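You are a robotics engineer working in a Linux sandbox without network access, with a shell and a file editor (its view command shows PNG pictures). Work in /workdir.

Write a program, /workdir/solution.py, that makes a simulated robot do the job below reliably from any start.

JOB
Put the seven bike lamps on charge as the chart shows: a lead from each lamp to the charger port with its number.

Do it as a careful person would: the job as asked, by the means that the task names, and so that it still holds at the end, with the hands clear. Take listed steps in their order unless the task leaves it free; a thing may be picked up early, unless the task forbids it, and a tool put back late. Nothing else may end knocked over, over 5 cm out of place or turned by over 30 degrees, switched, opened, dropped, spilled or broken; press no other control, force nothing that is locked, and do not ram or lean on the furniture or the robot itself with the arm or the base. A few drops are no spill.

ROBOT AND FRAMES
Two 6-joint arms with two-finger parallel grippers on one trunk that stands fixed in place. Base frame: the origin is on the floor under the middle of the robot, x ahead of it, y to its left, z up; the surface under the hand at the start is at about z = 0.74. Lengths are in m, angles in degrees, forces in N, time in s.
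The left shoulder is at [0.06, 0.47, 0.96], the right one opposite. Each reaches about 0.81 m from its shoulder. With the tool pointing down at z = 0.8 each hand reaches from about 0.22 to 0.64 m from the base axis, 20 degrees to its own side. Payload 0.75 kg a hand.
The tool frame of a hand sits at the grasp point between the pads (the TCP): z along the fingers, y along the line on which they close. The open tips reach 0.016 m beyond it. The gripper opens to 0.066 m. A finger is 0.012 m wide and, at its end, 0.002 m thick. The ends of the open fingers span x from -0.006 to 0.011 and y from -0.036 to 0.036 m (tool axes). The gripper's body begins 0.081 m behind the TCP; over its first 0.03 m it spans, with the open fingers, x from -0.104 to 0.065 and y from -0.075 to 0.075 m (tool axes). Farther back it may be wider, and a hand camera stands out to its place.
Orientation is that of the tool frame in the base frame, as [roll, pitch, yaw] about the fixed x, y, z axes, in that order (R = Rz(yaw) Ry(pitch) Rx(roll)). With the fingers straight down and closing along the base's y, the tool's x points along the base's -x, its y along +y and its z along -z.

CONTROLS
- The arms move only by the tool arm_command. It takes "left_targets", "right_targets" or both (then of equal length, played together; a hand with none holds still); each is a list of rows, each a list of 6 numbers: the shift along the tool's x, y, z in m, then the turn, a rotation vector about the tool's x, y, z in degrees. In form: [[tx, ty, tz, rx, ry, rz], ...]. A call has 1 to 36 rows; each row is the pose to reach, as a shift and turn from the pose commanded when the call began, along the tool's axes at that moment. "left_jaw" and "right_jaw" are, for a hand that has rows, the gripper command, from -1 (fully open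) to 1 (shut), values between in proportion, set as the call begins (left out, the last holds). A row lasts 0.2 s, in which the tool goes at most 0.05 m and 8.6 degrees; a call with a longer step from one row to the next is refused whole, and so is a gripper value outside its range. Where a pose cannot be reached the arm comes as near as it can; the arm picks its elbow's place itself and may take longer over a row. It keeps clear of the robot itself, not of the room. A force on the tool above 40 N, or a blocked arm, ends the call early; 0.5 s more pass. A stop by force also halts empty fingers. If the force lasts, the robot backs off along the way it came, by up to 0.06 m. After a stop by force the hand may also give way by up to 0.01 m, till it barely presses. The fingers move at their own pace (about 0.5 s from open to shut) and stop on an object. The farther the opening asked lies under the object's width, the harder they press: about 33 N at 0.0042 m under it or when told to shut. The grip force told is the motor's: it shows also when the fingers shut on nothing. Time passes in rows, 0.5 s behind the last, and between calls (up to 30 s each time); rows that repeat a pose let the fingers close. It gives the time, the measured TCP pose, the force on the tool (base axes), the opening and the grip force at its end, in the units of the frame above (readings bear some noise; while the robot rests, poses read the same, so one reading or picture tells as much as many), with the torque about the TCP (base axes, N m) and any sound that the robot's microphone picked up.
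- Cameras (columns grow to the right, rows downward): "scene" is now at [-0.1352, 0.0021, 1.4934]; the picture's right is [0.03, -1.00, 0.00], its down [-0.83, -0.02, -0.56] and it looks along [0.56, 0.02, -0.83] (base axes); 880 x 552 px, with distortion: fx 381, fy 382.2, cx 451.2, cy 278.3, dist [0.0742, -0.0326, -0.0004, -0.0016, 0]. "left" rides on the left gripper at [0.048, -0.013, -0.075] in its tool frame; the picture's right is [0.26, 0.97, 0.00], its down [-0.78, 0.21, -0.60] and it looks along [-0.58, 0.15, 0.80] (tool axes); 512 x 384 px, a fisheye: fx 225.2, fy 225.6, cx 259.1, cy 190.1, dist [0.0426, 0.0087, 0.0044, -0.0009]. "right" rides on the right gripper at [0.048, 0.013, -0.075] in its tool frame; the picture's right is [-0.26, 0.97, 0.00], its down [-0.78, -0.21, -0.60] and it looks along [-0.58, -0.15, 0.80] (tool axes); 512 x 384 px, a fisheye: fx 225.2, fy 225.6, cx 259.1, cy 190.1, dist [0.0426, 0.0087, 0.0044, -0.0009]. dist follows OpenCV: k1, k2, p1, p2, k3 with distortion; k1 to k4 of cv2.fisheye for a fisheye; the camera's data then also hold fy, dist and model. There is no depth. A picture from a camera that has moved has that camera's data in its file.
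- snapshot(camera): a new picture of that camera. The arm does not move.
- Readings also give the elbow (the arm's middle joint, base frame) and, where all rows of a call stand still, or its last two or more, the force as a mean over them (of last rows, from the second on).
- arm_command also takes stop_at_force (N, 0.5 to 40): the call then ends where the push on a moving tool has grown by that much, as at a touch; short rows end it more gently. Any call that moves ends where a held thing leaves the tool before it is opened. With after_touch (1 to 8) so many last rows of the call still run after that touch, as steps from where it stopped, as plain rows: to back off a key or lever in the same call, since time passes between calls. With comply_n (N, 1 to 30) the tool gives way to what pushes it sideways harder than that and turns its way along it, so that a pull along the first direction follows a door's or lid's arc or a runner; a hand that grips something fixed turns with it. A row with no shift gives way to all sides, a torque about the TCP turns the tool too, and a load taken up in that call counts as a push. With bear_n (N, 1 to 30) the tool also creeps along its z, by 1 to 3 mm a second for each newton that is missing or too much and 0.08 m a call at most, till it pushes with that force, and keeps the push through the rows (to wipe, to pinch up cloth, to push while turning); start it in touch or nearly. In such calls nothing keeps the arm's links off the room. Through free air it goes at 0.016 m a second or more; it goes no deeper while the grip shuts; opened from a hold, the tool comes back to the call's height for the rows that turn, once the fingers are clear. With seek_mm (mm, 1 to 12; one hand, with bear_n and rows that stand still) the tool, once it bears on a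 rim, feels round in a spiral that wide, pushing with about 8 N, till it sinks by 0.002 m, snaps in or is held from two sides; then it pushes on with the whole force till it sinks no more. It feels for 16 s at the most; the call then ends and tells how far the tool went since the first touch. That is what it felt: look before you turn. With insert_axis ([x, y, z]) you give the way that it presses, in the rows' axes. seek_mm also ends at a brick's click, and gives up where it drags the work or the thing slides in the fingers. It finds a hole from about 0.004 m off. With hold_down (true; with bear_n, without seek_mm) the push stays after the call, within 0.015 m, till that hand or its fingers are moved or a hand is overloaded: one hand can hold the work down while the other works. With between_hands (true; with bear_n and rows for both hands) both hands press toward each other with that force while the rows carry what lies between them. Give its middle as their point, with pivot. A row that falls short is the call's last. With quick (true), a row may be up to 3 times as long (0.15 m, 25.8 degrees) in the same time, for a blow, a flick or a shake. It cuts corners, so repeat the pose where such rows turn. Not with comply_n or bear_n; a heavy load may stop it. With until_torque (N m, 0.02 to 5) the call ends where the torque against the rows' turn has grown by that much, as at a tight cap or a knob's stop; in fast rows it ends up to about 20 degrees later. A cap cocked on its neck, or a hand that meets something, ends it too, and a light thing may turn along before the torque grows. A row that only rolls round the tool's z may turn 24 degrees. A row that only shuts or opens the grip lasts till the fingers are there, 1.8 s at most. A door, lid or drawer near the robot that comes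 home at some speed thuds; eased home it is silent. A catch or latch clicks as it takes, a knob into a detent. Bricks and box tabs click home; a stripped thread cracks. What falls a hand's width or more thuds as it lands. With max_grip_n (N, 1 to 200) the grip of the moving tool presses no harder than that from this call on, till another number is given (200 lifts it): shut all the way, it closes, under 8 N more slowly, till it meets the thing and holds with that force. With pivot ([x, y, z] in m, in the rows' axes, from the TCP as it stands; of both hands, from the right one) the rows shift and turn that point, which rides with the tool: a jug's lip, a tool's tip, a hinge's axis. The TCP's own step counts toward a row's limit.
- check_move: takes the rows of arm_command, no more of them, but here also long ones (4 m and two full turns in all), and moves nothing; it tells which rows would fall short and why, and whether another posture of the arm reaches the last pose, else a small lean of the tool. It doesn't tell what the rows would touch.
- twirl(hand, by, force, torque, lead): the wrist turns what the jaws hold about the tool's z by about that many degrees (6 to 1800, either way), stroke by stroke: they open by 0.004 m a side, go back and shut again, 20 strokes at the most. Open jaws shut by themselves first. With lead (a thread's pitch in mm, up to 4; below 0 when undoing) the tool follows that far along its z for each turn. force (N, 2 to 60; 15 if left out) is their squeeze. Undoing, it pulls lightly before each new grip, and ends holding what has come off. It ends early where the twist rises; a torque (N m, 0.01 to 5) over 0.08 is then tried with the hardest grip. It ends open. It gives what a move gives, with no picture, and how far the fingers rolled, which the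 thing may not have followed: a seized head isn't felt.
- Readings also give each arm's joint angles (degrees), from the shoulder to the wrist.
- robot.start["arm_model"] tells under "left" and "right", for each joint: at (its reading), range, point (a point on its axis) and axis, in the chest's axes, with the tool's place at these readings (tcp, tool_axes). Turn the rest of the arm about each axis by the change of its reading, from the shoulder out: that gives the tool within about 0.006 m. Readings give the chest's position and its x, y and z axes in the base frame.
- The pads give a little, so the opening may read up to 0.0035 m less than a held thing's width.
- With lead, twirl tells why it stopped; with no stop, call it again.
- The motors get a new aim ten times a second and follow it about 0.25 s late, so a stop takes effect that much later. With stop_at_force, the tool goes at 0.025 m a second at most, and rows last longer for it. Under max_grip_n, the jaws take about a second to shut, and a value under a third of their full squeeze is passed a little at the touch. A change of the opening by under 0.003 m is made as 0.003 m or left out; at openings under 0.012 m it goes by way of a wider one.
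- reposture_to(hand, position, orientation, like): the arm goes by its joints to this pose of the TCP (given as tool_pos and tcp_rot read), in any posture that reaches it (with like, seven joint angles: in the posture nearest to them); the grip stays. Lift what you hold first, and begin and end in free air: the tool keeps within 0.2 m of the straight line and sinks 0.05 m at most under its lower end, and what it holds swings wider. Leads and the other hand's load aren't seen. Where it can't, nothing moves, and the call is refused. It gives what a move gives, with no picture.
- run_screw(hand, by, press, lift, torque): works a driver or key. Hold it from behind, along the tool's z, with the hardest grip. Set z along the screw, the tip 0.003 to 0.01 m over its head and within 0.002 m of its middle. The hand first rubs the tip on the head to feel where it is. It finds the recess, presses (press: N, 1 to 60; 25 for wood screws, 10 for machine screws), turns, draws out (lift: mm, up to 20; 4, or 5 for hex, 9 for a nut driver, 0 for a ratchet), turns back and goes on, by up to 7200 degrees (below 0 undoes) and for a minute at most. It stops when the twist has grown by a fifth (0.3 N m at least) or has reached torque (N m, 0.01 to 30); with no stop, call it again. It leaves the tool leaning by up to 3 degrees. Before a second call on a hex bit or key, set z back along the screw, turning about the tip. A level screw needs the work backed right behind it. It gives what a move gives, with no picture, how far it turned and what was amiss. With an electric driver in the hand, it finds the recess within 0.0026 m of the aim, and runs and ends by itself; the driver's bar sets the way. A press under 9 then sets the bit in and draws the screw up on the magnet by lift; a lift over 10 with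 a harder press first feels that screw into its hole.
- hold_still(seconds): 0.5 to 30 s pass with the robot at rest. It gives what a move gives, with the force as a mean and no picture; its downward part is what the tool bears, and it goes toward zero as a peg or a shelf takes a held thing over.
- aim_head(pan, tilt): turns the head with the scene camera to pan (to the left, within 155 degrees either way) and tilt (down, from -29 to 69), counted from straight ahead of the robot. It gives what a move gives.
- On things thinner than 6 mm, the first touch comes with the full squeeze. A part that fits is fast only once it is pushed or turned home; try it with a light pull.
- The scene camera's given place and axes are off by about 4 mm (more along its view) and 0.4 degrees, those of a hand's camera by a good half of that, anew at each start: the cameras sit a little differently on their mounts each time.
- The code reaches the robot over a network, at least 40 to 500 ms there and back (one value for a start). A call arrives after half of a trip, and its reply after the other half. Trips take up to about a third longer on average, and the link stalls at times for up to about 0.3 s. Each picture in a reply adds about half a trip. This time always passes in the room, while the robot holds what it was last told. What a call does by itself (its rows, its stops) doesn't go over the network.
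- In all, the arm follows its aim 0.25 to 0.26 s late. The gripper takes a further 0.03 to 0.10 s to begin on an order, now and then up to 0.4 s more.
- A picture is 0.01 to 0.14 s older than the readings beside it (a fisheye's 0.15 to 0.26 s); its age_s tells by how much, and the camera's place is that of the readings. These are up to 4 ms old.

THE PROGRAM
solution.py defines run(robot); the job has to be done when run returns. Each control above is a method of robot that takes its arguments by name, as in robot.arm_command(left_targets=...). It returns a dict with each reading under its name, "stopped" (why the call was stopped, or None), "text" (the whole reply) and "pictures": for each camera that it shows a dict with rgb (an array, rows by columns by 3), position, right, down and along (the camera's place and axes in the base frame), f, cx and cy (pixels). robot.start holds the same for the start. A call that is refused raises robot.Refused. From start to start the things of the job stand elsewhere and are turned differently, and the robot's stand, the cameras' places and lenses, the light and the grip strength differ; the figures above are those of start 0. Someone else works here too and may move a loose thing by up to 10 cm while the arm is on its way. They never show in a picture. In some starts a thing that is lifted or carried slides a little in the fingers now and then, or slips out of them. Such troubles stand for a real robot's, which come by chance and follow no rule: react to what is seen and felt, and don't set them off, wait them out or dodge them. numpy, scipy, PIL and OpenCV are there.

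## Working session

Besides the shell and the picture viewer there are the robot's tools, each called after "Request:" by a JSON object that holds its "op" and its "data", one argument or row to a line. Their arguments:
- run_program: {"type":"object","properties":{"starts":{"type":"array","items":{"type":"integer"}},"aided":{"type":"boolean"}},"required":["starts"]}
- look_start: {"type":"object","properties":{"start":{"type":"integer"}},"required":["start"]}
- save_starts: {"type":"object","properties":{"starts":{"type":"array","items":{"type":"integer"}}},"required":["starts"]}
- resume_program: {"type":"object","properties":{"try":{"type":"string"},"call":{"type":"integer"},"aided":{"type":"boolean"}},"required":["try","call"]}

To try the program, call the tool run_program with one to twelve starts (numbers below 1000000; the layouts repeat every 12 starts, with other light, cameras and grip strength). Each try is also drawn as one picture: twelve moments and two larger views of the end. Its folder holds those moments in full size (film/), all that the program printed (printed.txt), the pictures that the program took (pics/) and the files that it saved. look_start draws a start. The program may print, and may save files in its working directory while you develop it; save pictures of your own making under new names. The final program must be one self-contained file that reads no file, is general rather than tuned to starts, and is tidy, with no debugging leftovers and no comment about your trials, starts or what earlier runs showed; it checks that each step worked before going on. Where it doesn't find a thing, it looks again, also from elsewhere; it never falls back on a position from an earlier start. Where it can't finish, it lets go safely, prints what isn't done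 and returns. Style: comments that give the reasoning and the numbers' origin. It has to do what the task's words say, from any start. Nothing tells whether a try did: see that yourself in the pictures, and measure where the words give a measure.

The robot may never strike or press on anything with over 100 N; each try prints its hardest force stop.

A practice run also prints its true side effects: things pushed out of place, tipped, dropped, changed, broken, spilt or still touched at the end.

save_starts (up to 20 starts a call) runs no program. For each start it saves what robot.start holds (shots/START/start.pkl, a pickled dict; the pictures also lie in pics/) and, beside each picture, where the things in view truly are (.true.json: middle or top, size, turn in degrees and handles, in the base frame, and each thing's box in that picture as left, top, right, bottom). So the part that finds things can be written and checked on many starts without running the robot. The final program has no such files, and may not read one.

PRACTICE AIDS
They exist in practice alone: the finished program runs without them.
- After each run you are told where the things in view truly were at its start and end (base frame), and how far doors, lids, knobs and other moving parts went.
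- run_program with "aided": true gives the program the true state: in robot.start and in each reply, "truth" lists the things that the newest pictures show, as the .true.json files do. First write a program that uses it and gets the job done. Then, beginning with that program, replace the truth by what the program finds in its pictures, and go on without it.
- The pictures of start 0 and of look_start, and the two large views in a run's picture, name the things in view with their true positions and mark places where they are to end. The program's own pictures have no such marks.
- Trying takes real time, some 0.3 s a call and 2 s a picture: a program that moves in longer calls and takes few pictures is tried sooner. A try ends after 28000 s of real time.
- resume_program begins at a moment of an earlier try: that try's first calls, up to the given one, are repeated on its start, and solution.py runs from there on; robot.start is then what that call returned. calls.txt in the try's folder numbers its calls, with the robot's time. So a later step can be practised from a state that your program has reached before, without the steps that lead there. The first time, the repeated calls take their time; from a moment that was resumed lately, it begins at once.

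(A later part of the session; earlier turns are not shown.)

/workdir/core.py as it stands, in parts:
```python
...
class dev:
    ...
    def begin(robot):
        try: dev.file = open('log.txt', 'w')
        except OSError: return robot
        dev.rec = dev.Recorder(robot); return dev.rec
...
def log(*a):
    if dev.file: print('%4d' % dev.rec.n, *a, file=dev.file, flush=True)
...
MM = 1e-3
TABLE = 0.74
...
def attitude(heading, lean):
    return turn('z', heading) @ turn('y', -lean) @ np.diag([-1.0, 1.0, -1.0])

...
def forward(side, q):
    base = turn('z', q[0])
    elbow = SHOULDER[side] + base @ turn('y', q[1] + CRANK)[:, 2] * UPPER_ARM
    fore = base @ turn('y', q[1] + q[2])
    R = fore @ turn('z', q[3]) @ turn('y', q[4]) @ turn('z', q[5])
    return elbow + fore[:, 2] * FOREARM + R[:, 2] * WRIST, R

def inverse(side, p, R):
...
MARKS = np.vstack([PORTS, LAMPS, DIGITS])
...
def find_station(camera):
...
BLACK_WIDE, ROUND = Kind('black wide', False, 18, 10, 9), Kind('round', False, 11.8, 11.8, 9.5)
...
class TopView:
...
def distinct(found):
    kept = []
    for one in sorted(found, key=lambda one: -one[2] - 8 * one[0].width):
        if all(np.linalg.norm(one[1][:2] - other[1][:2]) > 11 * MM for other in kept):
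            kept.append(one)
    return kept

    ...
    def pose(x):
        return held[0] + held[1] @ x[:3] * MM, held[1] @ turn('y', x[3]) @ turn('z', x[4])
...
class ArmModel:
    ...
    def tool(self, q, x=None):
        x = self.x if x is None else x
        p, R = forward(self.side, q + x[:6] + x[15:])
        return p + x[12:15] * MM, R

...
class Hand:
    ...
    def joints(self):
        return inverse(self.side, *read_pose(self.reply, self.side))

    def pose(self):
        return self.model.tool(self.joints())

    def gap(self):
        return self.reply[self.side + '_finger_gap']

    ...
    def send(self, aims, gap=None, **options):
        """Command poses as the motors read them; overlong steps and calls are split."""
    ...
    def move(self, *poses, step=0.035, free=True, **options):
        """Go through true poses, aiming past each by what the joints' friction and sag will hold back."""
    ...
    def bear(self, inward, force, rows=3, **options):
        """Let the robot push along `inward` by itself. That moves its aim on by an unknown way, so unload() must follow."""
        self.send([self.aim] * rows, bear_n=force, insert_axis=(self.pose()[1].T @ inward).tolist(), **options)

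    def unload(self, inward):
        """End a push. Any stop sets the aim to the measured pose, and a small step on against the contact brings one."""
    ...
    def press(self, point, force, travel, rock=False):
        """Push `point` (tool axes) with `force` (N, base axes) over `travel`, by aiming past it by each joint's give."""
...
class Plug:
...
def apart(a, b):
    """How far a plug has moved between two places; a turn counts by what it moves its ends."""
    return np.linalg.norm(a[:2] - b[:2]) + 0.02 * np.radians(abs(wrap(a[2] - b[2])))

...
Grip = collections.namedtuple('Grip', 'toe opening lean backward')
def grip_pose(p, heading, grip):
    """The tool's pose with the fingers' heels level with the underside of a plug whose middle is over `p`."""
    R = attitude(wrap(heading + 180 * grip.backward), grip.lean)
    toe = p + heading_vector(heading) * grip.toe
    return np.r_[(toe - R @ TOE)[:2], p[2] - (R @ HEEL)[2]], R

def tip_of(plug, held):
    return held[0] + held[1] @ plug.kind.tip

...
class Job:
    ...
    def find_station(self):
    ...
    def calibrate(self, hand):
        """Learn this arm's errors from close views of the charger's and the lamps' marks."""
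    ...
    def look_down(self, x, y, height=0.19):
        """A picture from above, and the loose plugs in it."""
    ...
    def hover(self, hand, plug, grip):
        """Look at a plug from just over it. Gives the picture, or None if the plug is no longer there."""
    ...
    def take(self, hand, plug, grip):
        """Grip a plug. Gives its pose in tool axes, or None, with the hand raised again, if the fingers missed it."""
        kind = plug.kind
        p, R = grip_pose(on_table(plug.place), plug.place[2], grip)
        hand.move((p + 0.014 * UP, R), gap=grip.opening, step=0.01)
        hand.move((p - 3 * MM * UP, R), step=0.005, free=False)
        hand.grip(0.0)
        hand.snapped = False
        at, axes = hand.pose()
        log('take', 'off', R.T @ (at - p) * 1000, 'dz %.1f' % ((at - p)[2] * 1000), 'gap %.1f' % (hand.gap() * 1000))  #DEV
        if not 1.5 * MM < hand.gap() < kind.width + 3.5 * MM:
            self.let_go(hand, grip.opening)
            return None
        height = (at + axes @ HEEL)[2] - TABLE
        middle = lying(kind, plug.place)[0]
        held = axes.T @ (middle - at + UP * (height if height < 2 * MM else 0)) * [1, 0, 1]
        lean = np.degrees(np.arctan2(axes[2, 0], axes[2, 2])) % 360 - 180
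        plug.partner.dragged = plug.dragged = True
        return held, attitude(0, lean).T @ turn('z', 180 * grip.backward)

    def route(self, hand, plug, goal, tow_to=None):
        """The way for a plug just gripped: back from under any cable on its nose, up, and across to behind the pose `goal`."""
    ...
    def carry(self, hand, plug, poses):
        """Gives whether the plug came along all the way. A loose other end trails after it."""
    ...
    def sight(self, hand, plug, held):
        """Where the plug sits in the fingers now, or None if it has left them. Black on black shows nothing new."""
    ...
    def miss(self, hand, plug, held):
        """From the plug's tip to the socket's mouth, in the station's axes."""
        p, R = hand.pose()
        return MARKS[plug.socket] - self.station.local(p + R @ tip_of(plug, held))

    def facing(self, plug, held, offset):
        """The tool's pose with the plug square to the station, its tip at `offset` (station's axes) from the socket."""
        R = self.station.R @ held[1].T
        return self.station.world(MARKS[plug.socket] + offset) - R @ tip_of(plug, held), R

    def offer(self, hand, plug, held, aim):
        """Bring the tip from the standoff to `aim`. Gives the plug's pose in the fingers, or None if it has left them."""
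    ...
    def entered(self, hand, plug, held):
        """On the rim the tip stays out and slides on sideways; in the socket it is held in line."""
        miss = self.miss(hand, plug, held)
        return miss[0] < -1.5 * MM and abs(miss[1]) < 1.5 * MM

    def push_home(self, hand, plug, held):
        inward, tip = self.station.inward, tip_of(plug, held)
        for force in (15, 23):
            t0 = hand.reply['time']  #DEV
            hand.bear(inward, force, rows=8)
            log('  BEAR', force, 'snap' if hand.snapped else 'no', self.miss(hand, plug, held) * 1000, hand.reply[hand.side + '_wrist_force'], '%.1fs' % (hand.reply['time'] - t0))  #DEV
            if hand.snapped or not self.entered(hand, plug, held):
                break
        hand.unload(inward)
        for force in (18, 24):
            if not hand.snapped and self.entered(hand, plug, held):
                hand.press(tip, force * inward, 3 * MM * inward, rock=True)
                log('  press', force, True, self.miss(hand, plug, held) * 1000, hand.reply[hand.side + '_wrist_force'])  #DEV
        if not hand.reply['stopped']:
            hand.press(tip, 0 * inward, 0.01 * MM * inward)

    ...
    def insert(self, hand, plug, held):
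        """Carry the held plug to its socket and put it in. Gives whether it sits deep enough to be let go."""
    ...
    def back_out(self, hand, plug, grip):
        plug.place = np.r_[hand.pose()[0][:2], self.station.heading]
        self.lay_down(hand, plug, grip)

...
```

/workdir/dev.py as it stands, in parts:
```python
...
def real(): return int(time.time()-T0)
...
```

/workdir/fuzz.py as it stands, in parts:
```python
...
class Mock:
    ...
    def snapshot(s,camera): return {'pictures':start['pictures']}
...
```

```bash
cd /workdir && python summ.py 015 48 54 | cut -c1-1800; grep -v ' view \| clear \|lean \| held \|moved' runs/015_start50/log.txt | cut -c1-140 | sed -n 22,75p
```

```text
start48 vvvvvv  ; room v shWw g16.8 lay v shS g11.8 lay  ; 72 Bw2: v g16.9 o b b pp o k b b pp | vv shBw g16.9 lay | v g16.8 o b ! b  ; 193 R10: v g10.6 o b b pp rg b b pp rg b b pp rg b b pp rg lay | vvvv g10.6 o b b pp rg b b pp rg b b pp rg b b pp | vvvv g10.6 o b b pp rg b b pp rg b b pp rg b b pp | vvvv g10.6 o b b pp rg b b pp rg b b pp rg b pp | vvvv g10.3 o b b pp rg b b pp rg b b pp rg b b pp | vvvv g10.6 o b b pp rg b b pp rg b b pp | vvvv g10.6 o b b pp rg b b pp rg b b pp | vvvv g10.6 o b b pp rg b b pp rg b b pp PUT OFF a round plug would not go in  ; 995 Bw0: v nohover | vv nohover | v nohover | vv nohover | vv nohover | v nohover | v nohover | vv nohover PUT OFF a black wide plug would not go in  ; 1046 R9: v g10.6 o b b pp rg b b pp rg b b pp rg b b pp rg lay | vvvv g10.6 o ! b  ; 1202 Bw3: v g16.8 o ! b  ; room vv shR nohover vv shR nohover vv shR g10.6 lay vv shBw nohover vv shBw nohover vv shBw nohover  ; 1301 Bw1: vvvvvvvv g16.8 o b b pp o k lay | v g17.0 o k o k o k b b pp rg b rg b b pp rg b b pp rg lay pop |
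start54 vvvvvvvvvv  ; room v shWw g17.0 lay v shS g12.0 lay  ; 95 R8: v g10.5 o b b pp rg b b pp rg b b pp rg b b pp rg lay | vv g10.5 o b b pp rg b b pp rg b b pp rg b b pp rg lay | vv g10.5 o b b pp rg b b pp rg b b pp rg b b pp rg lay | v g10.5 o b b pp rg b b pp rg b b pp rg b b pp rg lay | v g10.5 o b b pp rg b b pp rg b b pp rg b b pp | vv g10.5 o b b pp rg b b pp rg b b pp rg b b pp rg lay | vv g10.5 o b b pp rg b b pp rg b b pp rg b b pp rg | vv nohover PUT OFF a round plug would not go in  ; 960 R10: v g10.5 o b b pp!  ; 1005 Bw2: v g16.8 o b b pp!  ; room vv shR nohover vv shR g3.2 lay v shBw g16.8 lay  ; 1095 Bw1: vvvv shBw g17.0 lay | v g17.0 o b b pp o b b pp o b lay | v g17.0 o b ! b  ; 1233 R7: v g10.3 o b b pp rg b rg b b pp | v shR g10.5 lay | v g10.5 o b b pp o K!  ; 1403 Bw3: v shBw g16.8 lay | v g17.0 o k o b b pp rg ! b  ; 1502 R9: v shR g10.3 lay | v shR g10.3 lay | v g10.3 o ! b  ; 1582 S11: v g0.0 | v g12.0 o K!  ; 1637 Ww5: v shWw PUT OFF a white wide plug lies out of reach  ; 1639 Ww6: v shWw g17.0 lay | vvv shWw g3.7 lay |
  72   see [25.2 -1.2 -0.3] [0, 10] t 120.2
  76   see [ 2.7 -1.2 -0.4] [9, 10] t 126.4
  77   PROBE no [-2.8  0.2  0.1] [-7.8, 2.2, 6.4] 2.9s
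  78   BEAR 15 no [-4.9  0.3  2.5] [-19.5, 4.4, 9.0] 2.3s
  79   BEAR 23 no [-6.8 -0.   6.1] [-28.9, 8.1, 13.4] 2.3s
  80    STOP left stopped in row 3 (left hand): the force on the tool changed by as much as was asked; the commanded pose now li
  81   press 18 True [-9.3 -0.3  7.4] [-19.2, -0.1, -0.3]
  82   press 24 True [-10.1  -0.5   7.4] [-22.6, -1.4, 5.6]
  84   see [-4.5  0.2  0.1] [7, 9, 10] t 144.5
  85   pull 1 [ 3.5 -1.9  1.3]
  87   see [25.8 -5.8 -1. ] [10] t 148.9
  91   see [ 1.9 -1.7 -1.2] [9, 10] t 155.1
  92   PROBE no [-3.1 -0.4 -0.9] [-7.8, 2.7, 8.4] 3.0s
  93   BEAR 15 no [-3.1 -0.5 -0.7] [-16.8, 4.6, 13.7] 2.4s
  94    STOP left stopped in row 4 (left hand): the force on the tool passed its limit at 40 N (the readings are from after the 
  94   BEAR 23 no [-2.5 -0.5 -0.9] [-2.9, 0.9, 5.8] 1.5s
  95   press 18 True [-2.7 -0.7 -0.6] [-29.4, 3.4, 8.5]
  96    STOP left stopped in row 7 (left hand): the force on the tool passed its limit at 40 N (the readings are from after the 
  96   press 24 True [-2.3 -0.7 -0.8] [-3.5, 1.8, 5.4]
  97   see [-2.3 -0.5 -1.4] [9, 10] t 167.8
  98   pull 1 [ 5.6 -3.1  3.5]
 100   see [22.1 -4.   2. ] [10] t 172.1
 104   see [ 3.2 -2.2  0.6] [10] t 177.7
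 105   PROBE no [-1.6 -1.5  0.9] [-8.9, 2.0, 7.4] 2.9s
 106   SEEK no [-4.8 -0.2 -9.6] 19.9s
 107   BEAR 15 no [-5.4 -0.  -9.2] [-18.6, 1.6, 1.7] 2.4s
 108   BEAR 23 no [-5.5 -0.1 -9. ] [-27.6, 4.9, 7.4] 2.3s
 109    STOP left stopped in row 2 (left hand): the force on the tool changed by as much as was asked; the commanded pose now li
 110   press 18 True [-5.4 -0.1 -8.9] [-23.2, 0.9, 7.7]
 111   press 24 True [-5.5 -0.2 -8.8] [-29.4, 0.9, 10.8]
 113   see [-1.  -0.5  0.4] [7, 9, 10] t 212.8
 114   pull 1 [ 7.4 -2.4  3.9]
 114 spot 1.0 [432.  230.    0.1] None
 119 == connect round socket 8 attempt 1 t 222.7 real 835
 123 hover left round Grip(toe=np.float64(0.00668980551792397), opening=0.025800000000000003, lean=16, backward=False) match 0.87 [-0.3  0.2
 126 take off [-2.5 -2.6  0.2] dz 0.5 gap 10.4
 129   see [23.5 -1.  -0.7] [0, 10] t 238.4
 133   see [ 2.8 -2.2 -1.2] [9, 10] t 244.0
 134   PROBE no [-3.6  0.1 -0.9] [-9.2, 1.5, 6.8] 3.1s
 135   BEAR 15 no [-5.6  0.1  1.2] [-18.9, 4.1, 10.5] 2.3s
 136   BEAR 23 no [-7.6  0.   4.1] [-28.0, 7.0, 13.5] 2.4s
 137    STOP left stopped in row 2 (left hand): the force on the tool changed by as much as was asked; the commanded pose now li
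 138   press 18 True [-8.  -0.2  4.6] [-21.6, 2.9, 3.9]
 139   press 24 True [-8.2 -0.4  4.8] [-27.3, 0.8, 5.8]
 141   see [-5.6  0.1  4.3] [9, 10] t 262.1
 144   sitting round 8 match 0.78 [ 5.1  0.1 -0.  -1.2  0.7]
 147   regrip gap 10.4 [ 3.9  0.  10.8]
 148   BEAR 15 no [-5.1 -0.   2.7] [-16.0, 3.6, 12.4] 2.4s
 149   BEAR 23 no [-7.7 -0.   8.5] [-27.2, 8.4, 12.9] 2.3s
 150    STOP left stopped in row 2 (left hand): the force on the tool changed by as much as was asked; the commanded pose now li
 151   press 18 True [-8.  -0.2  9.1] [-24.5, 2.4, 8.7]
 152   press 24 True [-8.4 -0.5  9.4] [-31.6, 2.7, 6.0]
 156   sitting round 8 match 0.19 [ 1.4 -0.6 -0.  -0.9  0.3]
 157 == connect round socket 8 attempt 2 t 292.3 real 1099
```

```bash
cd /workdir && ls shots/0 shots/0/pics; head -c 900 shots/0/pics/*scene.true.json; echo; grep -n "pop\|pull" exp3.py | head; cat devlib.py | head -70; cat build.sh
```

```text
shots/0:
left.png
pics
right.png
scene.png
start.pkl

shots/0/pics:
000_left.json
000_left.png
000_left.true.json
000_right.json
000_right.png
000_right.true.json
000_scene.json
000_scene.png
000_scene.true.json
{"time_s": 0.0, "things": [{"name": "black charging lead", "centre": [0.313, 0.258, 0.743], "corners": [[0.406, 0.293, 0.746], [0.384, 0.328, 0.745], [0.239, 0.233, 0.746], [0.257, 0.203, 0.744]], "top_z": 0.746, "box": [319, 261, 366, 326]}, {"name": "wide flat plug", "centre": [0.4, 0.34, 0.745], "size": [0.018, 0.01, 0.045], "yaw": -54.0, "tilt": 90, "foot_top_z": [0.74, 0.75], "box": [310, 255, 322, 269]}, {"name": "round plug", "centre": [0.423, 0.305, 0.746], "size": [0.012, 0.011, 0.046], "yaw": -57.0, "tilt": 90, "foot_top_z": [0.74, 0.751], "box": [328, 248, 337, 262]}, {"name": "black charging lead", "centre": [0.298, 0.153, 0.744], "corners": [[0.402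, 0.133, 0.745], [0.235, 0.201, 0.747], [0.22, 0.173, 0.744], [0.372, 0.103, 0.746]], "top_z": 0.747, "box": [362, 264, 415, 333]}, {"name": "wide flat plug", "centre": [0.422, 0.128, 0.745], "size": [0.018, 0.01, 0.045], "yaw": -1
92:                s.press(hand,plug,held,-force,-8*MM,4); s.show('pull %d'%force,hand,plug,held,socket)
import os, pickle, time, sys
np.set_printoptions(precision=1, suppress=True, linewidth=220)
class dev:
    class Stop(BaseException): pass
    T0, rec, file = time.time(), None, None
    real = staticmethod(lambda: int(time.time() - dev.T0))
    @staticmethod
    def start_number():
        try: return int(os.getcwd().split('start')[-1])
        except ValueError: return 0
    @staticmethod
    def begin(robot):
        try: dev.file = open('log.txt', 'w')
        except OSError: return robot
        dev.rec = dev.Recorder(robot); return dev.rec
    class Recorder:
        def __init__(s, robot):
            s.robot, s.n, s.start, s.Refused = robot, 0, robot.start, robot.Refused; s.put(('start', {}, s.start, 0))
        def put(s, e):
            with open('rec%03d.pkl' % (s.n // 80), 'ab') as f: pickle.dump(e, f)
        def __getattr__(s, name):
            def call(**k):
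                t = time.time(); s.n += 1
                try: r = getattr(s.robot, name)(**k)
                except s.Refused as x: s.put((name, k, str(x), 0)); raise
                s.put((name, k, r, time.time() - t)); return r
            return call
def log(*a):
    if dev.file: print('%4d' % dev.rec.n, *a, file=dev.file, flush=True)
cd /workdir; cat src/[0-9]*.py | sed -e '/^#DEVLIB/{r devlib.py' -e 'd}' > core.py; cp core.py solution.py
```

```bash
cd /workdir && cat src/4_plugs.py src/5_model.py
```

```text
# ---------------------------------------------------------------- plugs
def block(length, width, height, radius):
    a = np.radians([0, 30, 60, 90])
    octant = np.array([[np.cos(u) * np.cos(v), np.sin(u) * np.cos(v), np.sin(v)] for v in a[:3] for u in a] + [[0, 0, 1]])
    signs = np.array(list(itertools.product((1, -1), repeat=3)))
    return (signs[:, None] * (np.array([length, width, height]) / 2 - radius + radius * octant)).reshape(-1, 3) * MM

def drum(*rings):
    a = np.radians(np.arange(0, 360, 15))
    return np.vstack([np.c_[np.full(len(a), x), d / 2 * np.cos(a), d / 2 * np.sin(a)] for x, d in rings]) * MM

BODY = 26 * MM

class Kind:
    def __init__(self, name, white, width, height, tongue):
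        self.name, self.white = name, white
        self.width, self.height, self.tongue = width * MM, height * MM, tongue * MM
        self.wall = (2 if width == height else height / 2 - 1) * MM
        self.tip = np.array([BODY / 2 + self.tongue, 0, 0])
        body = drum((-13, width - 1), (-12.5, width), (12.5, width), (13, width - 1)) if width == height else block(26.4, width, height, 1.7)
        self.nose = block(2 * tongue, width * 0.67, 4.5, 0.5) + [BODY / 2, 0, 0]
        self.solids = [body, drum((-13, 7.6), (-23, 5.6)), drum((-23, 3.6), (-29, 3.6))]

    def fits(self, gap):
        """Whether the fingers' opening is that of this plug held flat by its sides; the pads give by 1.3 mm."""
        return abs(gap + 1.3 * MM - self.width) < 0.9 * MM

BLACK_WIDE, ROUND = Kind('black wide', False, 18, 10, 9), Kind('round', False, 11.8, 11.8, 9.5)
WHITE_WIDE, SMALL = Kind('white wide', True, 18, 10, 9), Kind('small flat', True, 13, 9, 7)
KINDS = (BLACK_WIDE, ROUND, WHITE_WIDE, SMALL)

def lying(kind, place):
    return np.array([place[0], place[1], TABLE + kind.height / 2]), turn('z', place[2])

def faintness(camera, white, ground):
    """The step in brightness under which an edge counts for little: a shadow's slope, or noise."""
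    return np.clip(0.4 * (camera.brightest - ground), 3, 0.09 * ground + 3) if white else 0.18 * ground + 2

def fit_plug(camera, kind, pose, guess, spread, rounds=7):
    """Pose numbers of a plug, and how well the picture bears its outline out (0 to 1)."""
    def outline(p, R):
        points, normals, _ = silhouette(camera, kind.solids, p, R)
        return points, normals, camera.sample((p + points @ R.T)[None], camera.clear)[0] + 1e-4
    return fit_outline(camera, camera.shade[kind.white], outline, pose, guess, spread, rounds, faint=functools.partial(faintness, camera, kind.white))

def fit_lying(camera, kind, place, spread=(3 * MM, 3 * MM, 9), rounds=7):
    return fit_plug(camera, kind, functools.partial(lying, kind), place, spread, rounds)

def credit(camera, kind, place):
    """How sure it is that such a plug lies there (0 to 1)."""
    p, R = lying(kind, place)
    def look(local, image):
        return camera.sample((p + np.array(local, float) * MM @ R.T)[None], image)[0]
    rgb = np.median(look([(x, 0, 3) for x in range(-10, 11, 4)], camera.rgb), axis=0)
    around = [(30 * np.cos(a), 24 * np.sin(a), -5) for a in np.arange(0, 6.2, 0.2)]
    table = np.percentile(look(around, camera.grey)[look(around, camera.clear) > 0.5].tolist() or [0], 70)
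    hidden = look([(x, y, 0) for x in (-29, 0, 22) for y in (-7, 7)], camera.clear).min() < 0.5
    if hidden or np.ptp(rgb) > 0.25 * rgb.max() + 12 or (rgb.mean() > table + 2) != kind.white:
        return 0.0
    points, normals, solid = silhouette(camera, kind.solids, p, R)
    uv, shade = camera.project(p + points @ R.T), camera.shade[kind.white]
    def level(at):
        return cv2.remap(shade, at[None].astype(np.float32), None, cv2.INTER_LINEAR)[0]
    nose = np.diff(camera.project(p + np.outer([0, kind.tongue + 2 * MM], R[:, 0])), axis=0)[0]
    facing, body, left = normals @ nose / np.linalg.norm(nose), solid == 0, points[:, 1] > 0
    inner, outer = np.minimum(level(uv - 0.4 * normals), level(uv - 1.2 * normals)), level(uv + 1.2 * normals)
    outer = np.where(facing > 0.7, np.maximum(outer, level(uv + nose)), outer)
    edge = (outer - inner) / np.hypot(outer - inner, faintness(camera, kind.white, table))
    sides = body & (np.abs(facing) < 0.7)
    means = np.array([edge[part].mean() for part in (body & (facing > 0.7), body & (facing < -0.7), sides & left, sides & ~left, ~body) if part.sum() > 1])
    slant = np.linalg.norm((p - camera.p)[:2]) / (camera.p[2] - p[2])
    return 0.65 * means.mean() + 0.35 * means.min() - 0.3 * max(slant - 0.75, 0)

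class TopView:
    """A hand's picture laid flat at the plugs' mid-height, on a grid in the base's x and y."""
    STEP, MARGIN, TILE = 1.4 * MM, 23, 50

    def __init__(self, camera, station):
        self.camera, span = camera, 1.1 * (camera.p[2] - TABLE)
        run = np.arange(-span - 0.11, span + 0.11, self.STEP)
        X, Y = np.meshgrid(camera.p[0] + run, camera.p[1] + run, indexing='ij')
        self.points = np.stack([X, Y, np.full_like(X, TABLE + 5 * MM)], -1)
        self.clear = camera.sample(self.points, camera.clear) > 0.99
        self.seen = (cv2.erode(self.clear.astype(np.uint8), np.ones((15, 15))) > 0) \
            & (np.hypot(X - camera.p[0], Y - camera.p[1]) < span) & (station.local(self.points)[..., 0] < 0)

    def slopes(self, white):
        level = cv2.GaussianBlur(self.camera.sample(self.points, self.camera.shade[white]), (0, 0), 0.6)
        slope = np.stack(np.gradient(level), -1) * 2.2 * self.clear[..., None]
        return slope / np.hypot(np.linalg.norm(slope, axis=2), faintness(self.camera, white, cv2.blur(np.abs(level), (41, 41))))[..., None]

    def search(self, kind):
        """For each cell the best agreement of the slopes with the plug's outline, and the heading that gives it."""
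        best, heading = np.zeros(self.seen.shape, np.float32), np.zeros(self.seen.shape)
        slopes, m, tile = self.slopes(kind.white), self.MARGIN, self.TILE
        from_above = types.SimpleNamespace(project=lambda P: P[:, :2] / MM)
        points, normals, solid = (column[::2] for column in silhouette(from_above, kind.solids, np.zeros(3), np.eye(3)))
        wall = np.where(solid == 0, kind.wall, 0)[:, None]
        compass = np.array([heading_vector(10 * k)[:2] for k in range(36)], np.float32)
        facing = (normals @ compass.T).argmax(1)
        rows, columns = np.nonzero(self.seen)
        for i, j in itertools.product(range(rows.min(), rows.max(), tile), range(columns.min(), columns.max(), tile)):
            box = np.s_[i:i + tile, j:j + tile]
            if not self.seen[box].any():
                continue
            ray = self.points[i + tile // 2, j + tile // 2] - self.camera.p
            slant = -ray[:2] / ray[2]
            along = np.tensordot(compass, slopes[i - m:i + tile + m, j - m:j + tile + m], (1, 2))
            windows = np.lib.stride_tricks.sliding_window_view(along, (tile, tile), (1, 2))
            scores = []
            for k in range(36):
                out = (facing + k) % 36
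                at = points[:, :2] @ turn('z', 10 * k)[:2, :2].T + np.sign(compass[out] @ slant)[:, None] * wall * slant
                scores.append(windows[(out, *np.round(at / self.STEP + m).astype(int).T)].mean(0))
            best[box], heading[box] = np.max(scores, 0), 10 * np.argmax(scores, 0)
        return best * self.seen, heading

def find_plugs(camera, station, kinds=KINDS):
    """The plugs that lie on the table in a hand's picture: (kind, [x, y, heading], credit)."""
    top, found = TopView(camera, station), []
    for kind in kinds if top.seen.any() else ():
        best, heading = top.search(kind)
        for i, j in np.argwhere((best > 0.4) & (best == cv2.dilate(best, np.ones((11, 11))))):
            place = [*top.points[i, j, :2], heading[i, j]]
            if credit(camera, kind, place) > 0.25:
                place, _ = fit_lying(camera, kind, place, (MM, MM, 4), 4)
                found.append((kind, np.r_[place[:2], wrap(place[2])], credit(camera, kind, place)))
    return distinct([one for one in found if one[2] > 0.5])

def distinct(found):
    kept = []
    for one in sorted(found, key=lambda one: -one[2] - 8 * one[0].width):
        if all(np.linalg.norm(one[1][:2] - other[1][:2]) > 11 * MM for other in kept):
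            kept.append(one)
    return kept

def fit_held(camera, kind, held, spread):
    """`camera` and the plug's pose `held` are in tool axes. Spread: along, across, up (mm), pitch, yaw."""
    def pose(x):
        return held[0] + held[1] @ x[:3] * MM, held[1] @ turn('y', x[3]) @ turn('z', x[4])
    x, match = fit_plug(camera, kind, pose, np.zeros(5), spread, 10)
    log('   held', kind.name, 'match %.2f' % match, x)  #DEV
    return pose(x), match

def clutter(camera):
    """1 on the pixels that are blacker or whiter than the table round them: cables and plugs."""
    level, weight = -camera.shade[True], camera.clear + 1e-6
    filled = np.where(camera.clear > 0.5, level, cv2.blur(level * weight, (61, 61)) / cv2.blur(weight, (61, 61)))
    ground = cv2.medianBlur(filled.clip(0, 255).astype(np.uint8), 61).astype(np.float32)
    ridge = cv2.morphologyEx(filled, cv2.MORPH_TOPHAT, np.ones((15, 15)))
    white = np.minimum(ridge, level - ground) > 1.2 * faintness(camera, True, ground) + 2
    return ((level < 0.55 * ground) | white).astype(np.float32) * camera.clear

# ---------------------------------------------------------------- arm calibration
class ArmModel:
    SPREAD = np.r_[[1.5, 1.2, 1.5, 3, 2, 3], [2.5] * 3, [0.3] * 3, [5, 5, 1]]
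    PLAY = np.array([0.12, 0.1, 0.15, 0.25, 0.25, 0.25])

    def __init__(self, side, start):
        self.side = side
        p, R = read_pose(start, side)
        camera = Camera(start['pictures'][side])
        self.mount_p, self.mount_R = R.T @ (camera.p - p), R.T @ camera.R
        self.x = np.zeros(21)
        self.P = np.diag(np.r_[self.SPREAD, self.PLAY] ** 2)

    def see_fingers(self, raw, gap):
        shift, match = find_mount(raw.placed(self.mount_p, self.mount_R), gap)
        if match > 0.5:
            self.x[6:9] = shift
            self.P[6:9, 6:9] = np.eye(3) * 0.4 ** 2
        return match > 0.5

    def joints_of(self, camera):
        R = camera.R @ self.mount_R.T
        return inverse(self.side, camera.p - R @ self.mount_p, R)

    def tool(self, q, x=None):
        x = self.x if x is None else x
        p, R = forward(self.side, q + x[:6] + x[15:])
        return p + x[12:15] * MM, R

    def mount(self, x=None):
        x = self.x if x is None else x
        return self.mount_p + x[6:9] * MM, from_rotvec(x[9:12]) @ self.mount_R

    def camera(self, camera, q, x=None):
        (p, R), (mp, mR) = self.tool(q, x), self.mount(x)
        return camera.placed(p + R @ mp, R @ mR)

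    def joints_for(self, p, R):
        return inverse(self.side, p - self.x[12:15] * MM, R) - self.x[:6] - self.x[15:]

    def moved(self, keep):
        self.x[15:] *= keep
        self.P[15:] *= keep
        self.P[:, 15:] *= keep
        self.P[15:, 15:] += np.diag(self.PLAY ** 2) * (1 - keep ** 2)

    def linearise(self, predict, x):
        base = predict(x)
        return base, np.stack([(predict(x + d) - base) / 0.01 for d in np.eye(21) * 0.01], -1)

    def update(self, predict, seen, noise):
        x, weight = self.x.copy(), np.ones(len(seen))
        for i in range(5):
            base, J = self.linearise(predict, x)
            if i > 1:
                weight = 1 / (1 + (np.linalg.norm(seen - base, axis=1) / (2.5 * noise)) ** 2)
            H = J.reshape(-1, 21)
            K = np.linalg.solve(H @ self.P @ H.T + np.diag(np.repeat(noise ** 2 / weight, 2)), H @ self.P).T
            x = self.x + K @ ((seen - base).ravel() + H @ (x - self.x))
        return x, self.P - K @ H @ self.P, np.linalg.norm(seen - predict(x), axis=1)

    def register(self, raw, q, station, skip=(), least=1):
        use = np.array([i for i in range(len(MARKS)) if i not in skip])
        points = station.world(MARKS[use])
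        base, J = self.linearise(lambda x: self.camera(raw, q, x).project(points), self.x)
        rough = np.sqrt(np.einsum('nai,ij,naj->n', J, self.P, J)).min() > 6
        found = dark_marks(self.camera(raw, q), station, 0.04 if rough else 0.006)
        if len(found) < least:
            return []
        fits = (np.abs(found[None, :, 2:] - MARK_SIZE[use, None]) < MARK_SIZE[use, None] * (0.4 if rough else 0.2) + 1.6 * MM).all(2)
        best = (0, [])
        spread = np.einsum('nai,ij,mbj->namb', J, self.P, J)
        for i, j in zip(*np.nonzero(fits)):
            pairs, cost = self._grow(i, j, base, spread, found[:, :2], fits, 1.0 if rough else 0.35)
            best = max(best, (len(pairs) - cost / 14, pairs))
        if len(best[1]) < least:
            return []
        i, j = np.array(best[1]).T
        noise = np.where(use[i] >= 14, 0.4, 0.2)
        x, P, miss = self.update(lambda x: self.camera(raw, q, x).project(points[i]), found[j, :2], noise)
        good = miss < 4 * noise
        if good.sum() < max(least, 0.6 * len(i)):
            return []
        self.x, self.P = x, (P + P.T) / 2
        return sorted(use[i[good]].tolist())

    @staticmethod
    def _grow(i, j, base, spread, seen, fits, noise):
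        n = len(base)
        at, C, fits = base.copy(), spread.reshape(2 * n, 2 * n).copy(), fits.copy()
        pairs, cost = [], 0.0
        while True:
            S = C.reshape(n, 2, n, 2)[np.arange(n), :, np.arange(n)] + noise ** 2 * np.eye(2)
            gap = seen[None] - at[:, None]
            d2 = np.einsum('nma,nab,nmb->nm', gap, np.linalg.inv(S), gap)
            if pairs:
                rank = np.where(fits & (d2 < 12), d2 + np.log(np.linalg.det(S))[:, None], np.inf)
                i, j = np.unravel_index(rank.argmin(), rank.shape)
                if np.isinf(rank[i, j]):
                    return pairs, cost
            elif d2[i, j] > 20:
                return [], 0.0
            K = C[:, 2 * i:2 * i + 2] @ np.linalg.inv(S[i])
            at, C = at + (K @ gap[i, j]).reshape(n, 2), C - K @ C[2 * i:2 * i + 2]
            fits[i], fits[:, j] = False, False
            pairs.append((i, j))
            cost += d2[i, j]

def read_pose(reply, side):
    return np.array(reply[side + '_tool_pos'], float), Rotation.from_euler('xyz', reply[side + '_tcp_rot'], degrees=True).as_matrix()
```

```bash
cd /workdir && cp -r src src_015
cat > exp4.py <<'E'

class Exp(Job):
    def truth(s, hand, plug, held):
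        r = s.robot.snapshot(camera=hand.side)
        p, R = hand.pose(); mid = p + R @ held[0]
        T = r.get('truth') or []
        T = T['things'] if isinstance(T, dict) else T
        T = [t for t in T if 'plug' in t['name']]
        if not T: return 'none'
        t = min(T, key=lambda t: np.linalg.norm(np.array(t['centre']) - mid))
        return '%s yaw %s tilt %s' % (np.array(t['centre']) * 1000, t.get('yaw'), t.get('tilt'))
    def show(s, tag, hand, plug, held, t0):
        log('  ', tag, 'SNAP' if hand.snapped else 'no', s.miss(hand, plug, held) * 1000, hand.reply[hand.side + '_wrist_force'], np.array(hand.reply[hand.side + '_tcp_rot']), '%.1fs' % (hand.reply['time'] - t0), 'T', s.truth(hand, plug, held))
    def forces(s, hand, point, forces, travel=3 * MM):
        q = hand.joints()
        def at(q):
            p, R = hand.model.tool(q)
            return p + R @ point
        levers = np.stack([(at(q + d) - at(q)) / np.radians(0.01) for d in np.eye(6) * 0.01])
        p, R = forward(hand.side, q)
        go = inverse(hand.side, p + travel * s.station.inward, R) - q
        way = np.sign(go) * (np.abs(go) > 0.02 * np.abs(go).max())
        hand.send([forward(hand.side, q + go + hand.sag + way * hand.drag + hand.GIVE * (levers @ (s.station.R @ np.array(f, float)))) for f in forces])
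    def variant(s, v, hand, plug, held):
        inward, tip, g = s.station.inward, tip_of(plug, held), hand.sign
        if v in 'AB':
            hand.bear(inward, 14, seek_mm={'A': 1, 'B': 2}[v]); return
        hand.unload(inward)
        ramp = lambda f: [np.array(f) * k / 4 for k in (1, 2, 3, 4, 4, 4)]
        if v == 'C':
            s.forces(hand, tip, ramp([10, 0, 0])[:4] + [(10, 0, z) for z in (4, 8, 12, 12, 6, 0, -6, -12, -12, -6, 0, 6, 8, 4, 0)] + [(12, 0, 0), (16, 0, 0), (16, 0, 0)])
        if v == 'D': s.forces(hand, tip, ramp([16, 0, 7]))
        if v == 'E': s.forces(hand, tip, ramp([16, 4 * g, 0]))
        if v == 'F': s.forces(hand, tip, ramp([16, -4 * g, 0]))
        if v == 'G': s.forces(hand, tip, ramp([16, 0, 0]))
        if v == 'H':
            s.forces(hand, tip, ramp([10, 0, 0])[:4] + [(10, y, 0) for y in (2, 4, 5, 5, 2, 0, -2, -5, -5, -2, 0, 2, 4, 2, 0)] + [(12, 0, 0), (16, 0, 0), (16, 0, 0)])
        if v == 'I': s.forces(hand, tip, [(f, 0, 0) for f in (-3, -3, 18, 18, -3, -3, 18, 18, -3, -3, 18, 18, 18)])
    def work(s):
        s.find_station()
        mode = N % 3
        hand = s.hands[mode == 2]
        s.calibrate(hand)
        kind, y, sockets = [(ROUND, 0.125, (8, 7, 9, 10)), (BLACK_WIDE, 0.155, (2, 0, 3, 1)), (BLACK_WIDE, -0.135, (4, 5, 6))][mode]
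        found = s.look_down(0.435, y + 0.03 * hand.sign)[1] + s.look_down(0.40, y)[1]
        place = min((f for f in distinct(found) if f[0] is kind and f[2] > 0.65), key=lambda f: abs(f[1][1] - y))[1]
        plug = Plug(kind, place); plug.partner = Plug(kind, place); plug.partner.partner = plug; plug.partner.socket = 0
        s.leads = [(plug, plug.partner)]
        order = 'AGCDBEHFI'; k = N // 3 * 2; held = None
        for trial in range(16):
            if dev.real() > 2100: break
            plug.socket = sockets[trial // 4 % len(sockets)]
            if held is None:
                if trial:
                    plug.partner.place = plug.place
                    found = s.look_down(min(plug.place[0], 0.45), plug.place[1])[1]
                    plug.place = min((f for f in found if f[0] is kind), key=lambda f: apart(f[1], plug.place))[1]
                lean = 15 if mode == 0 else 22
                grip = Grip(8 * MM - 0.025 * np.tan(np.radians(max(19 - lean, 0))), kind.width + 12 * MM, lean, False)
                if s.hover(hand, plug, grip) is None: continue
                held = s.take(hand, plug, grip)
                if held is None: continue
                standoff = s.facing(plug, held, [-0.045, 0, 0.014])
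                s.carry(hand, plug, s.route(hand, plug, standoff) + [standoff])
            log('== trial', trial, kind.name, plug.socket, 't', hand.reply['time'], 'real', dev.real())
            hand.snapped = False
            held = s.offer(hand, plug, held, np.array([-2, hand.sign * 1.6, 0]) * MM)
            if held is None:
                s.back_out(hand, plug, grip); continue
            s.show('start', hand, plug, held, hand.reply['time'])
            t0 = hand.reply['time']; hand.bear(s.station.inward, 6, rows=9); s.show('probe', hand, plug, held, t0)
            if not hand.snapped and not s.entered(hand, plug, held):
                t0 = hand.reply['time']; hand.bear(s.station.inward, 14, seek_mm=3); s.show('seek3', hand, plug, held, t0)
            for n in range(3):
                if hand.snapped or not s.entered(hand, plug, held): break
                v = order[k % len(order)]; k += 1
                t0 = hand.reply['time']; s.variant(v, hand, plug, held); s.show('V%s%d' % (v, n), hand, plug, held, t0)
                if v not in 'AB' and not hand.snapped and not hand.reply['stopped']: hand.press(tip_of(plug, held), 0 * s.station.inward, 0.01 * MM * s.station.inward)
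            hand.unload(s.station.inward) if not hand.snapped else None
            for force in (1, 6, 12, 18, 25, 32):
                if s.miss(hand, plug, held)[0] > 3 * MM: break
                hand.press(tip_of(plug, held), -force * s.station.inward, -8 * MM * s.station.inward)
            log('   pulled', force, s.miss(hand, plug, held) * 1000, 'gap %.1f' % (hand.gap() * 1000))
            hand.move(s.facing(plug, held, [-0.04, 0, 0.01]), step=0.01)
            held = s.sight(hand, plug, held)
            lean = 15 if mode == 0 else 22
            if held is None or abs(np.degrees(np.arcsin(held[1][2, 0])) - lean) > 9 or abs(held[0][2] - 0.012) > 0.006:
                log('   relay', None if held is None else (held[0] * 1000, np.degrees(np.arcsin(held[1][2, 0]))))
                p, R = grip_pose(np.array([0.42, np.clip(MARKS[plug.socket, 1], -0.1, 0.2) + 0.0, TABLE]), 0, grip)
                plug.place = np.array([0.42, np.clip(MARKS[plug.socket, 1], -0.1, 0.2), 0])
                s.back_out(hand, plug, grip); held = None

def run(robot):
    robot = dev.begin(robot)
    job = Exp(robot)
    try: job.work()
    except Exception as e:
        import traceback; log(traceback.format_exc()); print('ERR', repr(e))
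    print('real', dev.real())
E
sh build.sh; cat core.py exp4.py > solution.py; python -c "import solution"; grep -n "def attitude" -A2 src/1_geometry.py; python - <<'E'
import sys; sys.path.insert(0,'/workdir')
from solution import *
h=attitude(0,22).T
print(np.degrees(np.arcsin(h[2,0])))
E
```

```text
31:def attitude(heading, lean):
32-    return turn('z', heading) @ turn('y', -lean) @ np.diag([-1.0, 1.0, -1.0])
33-
22.0
```

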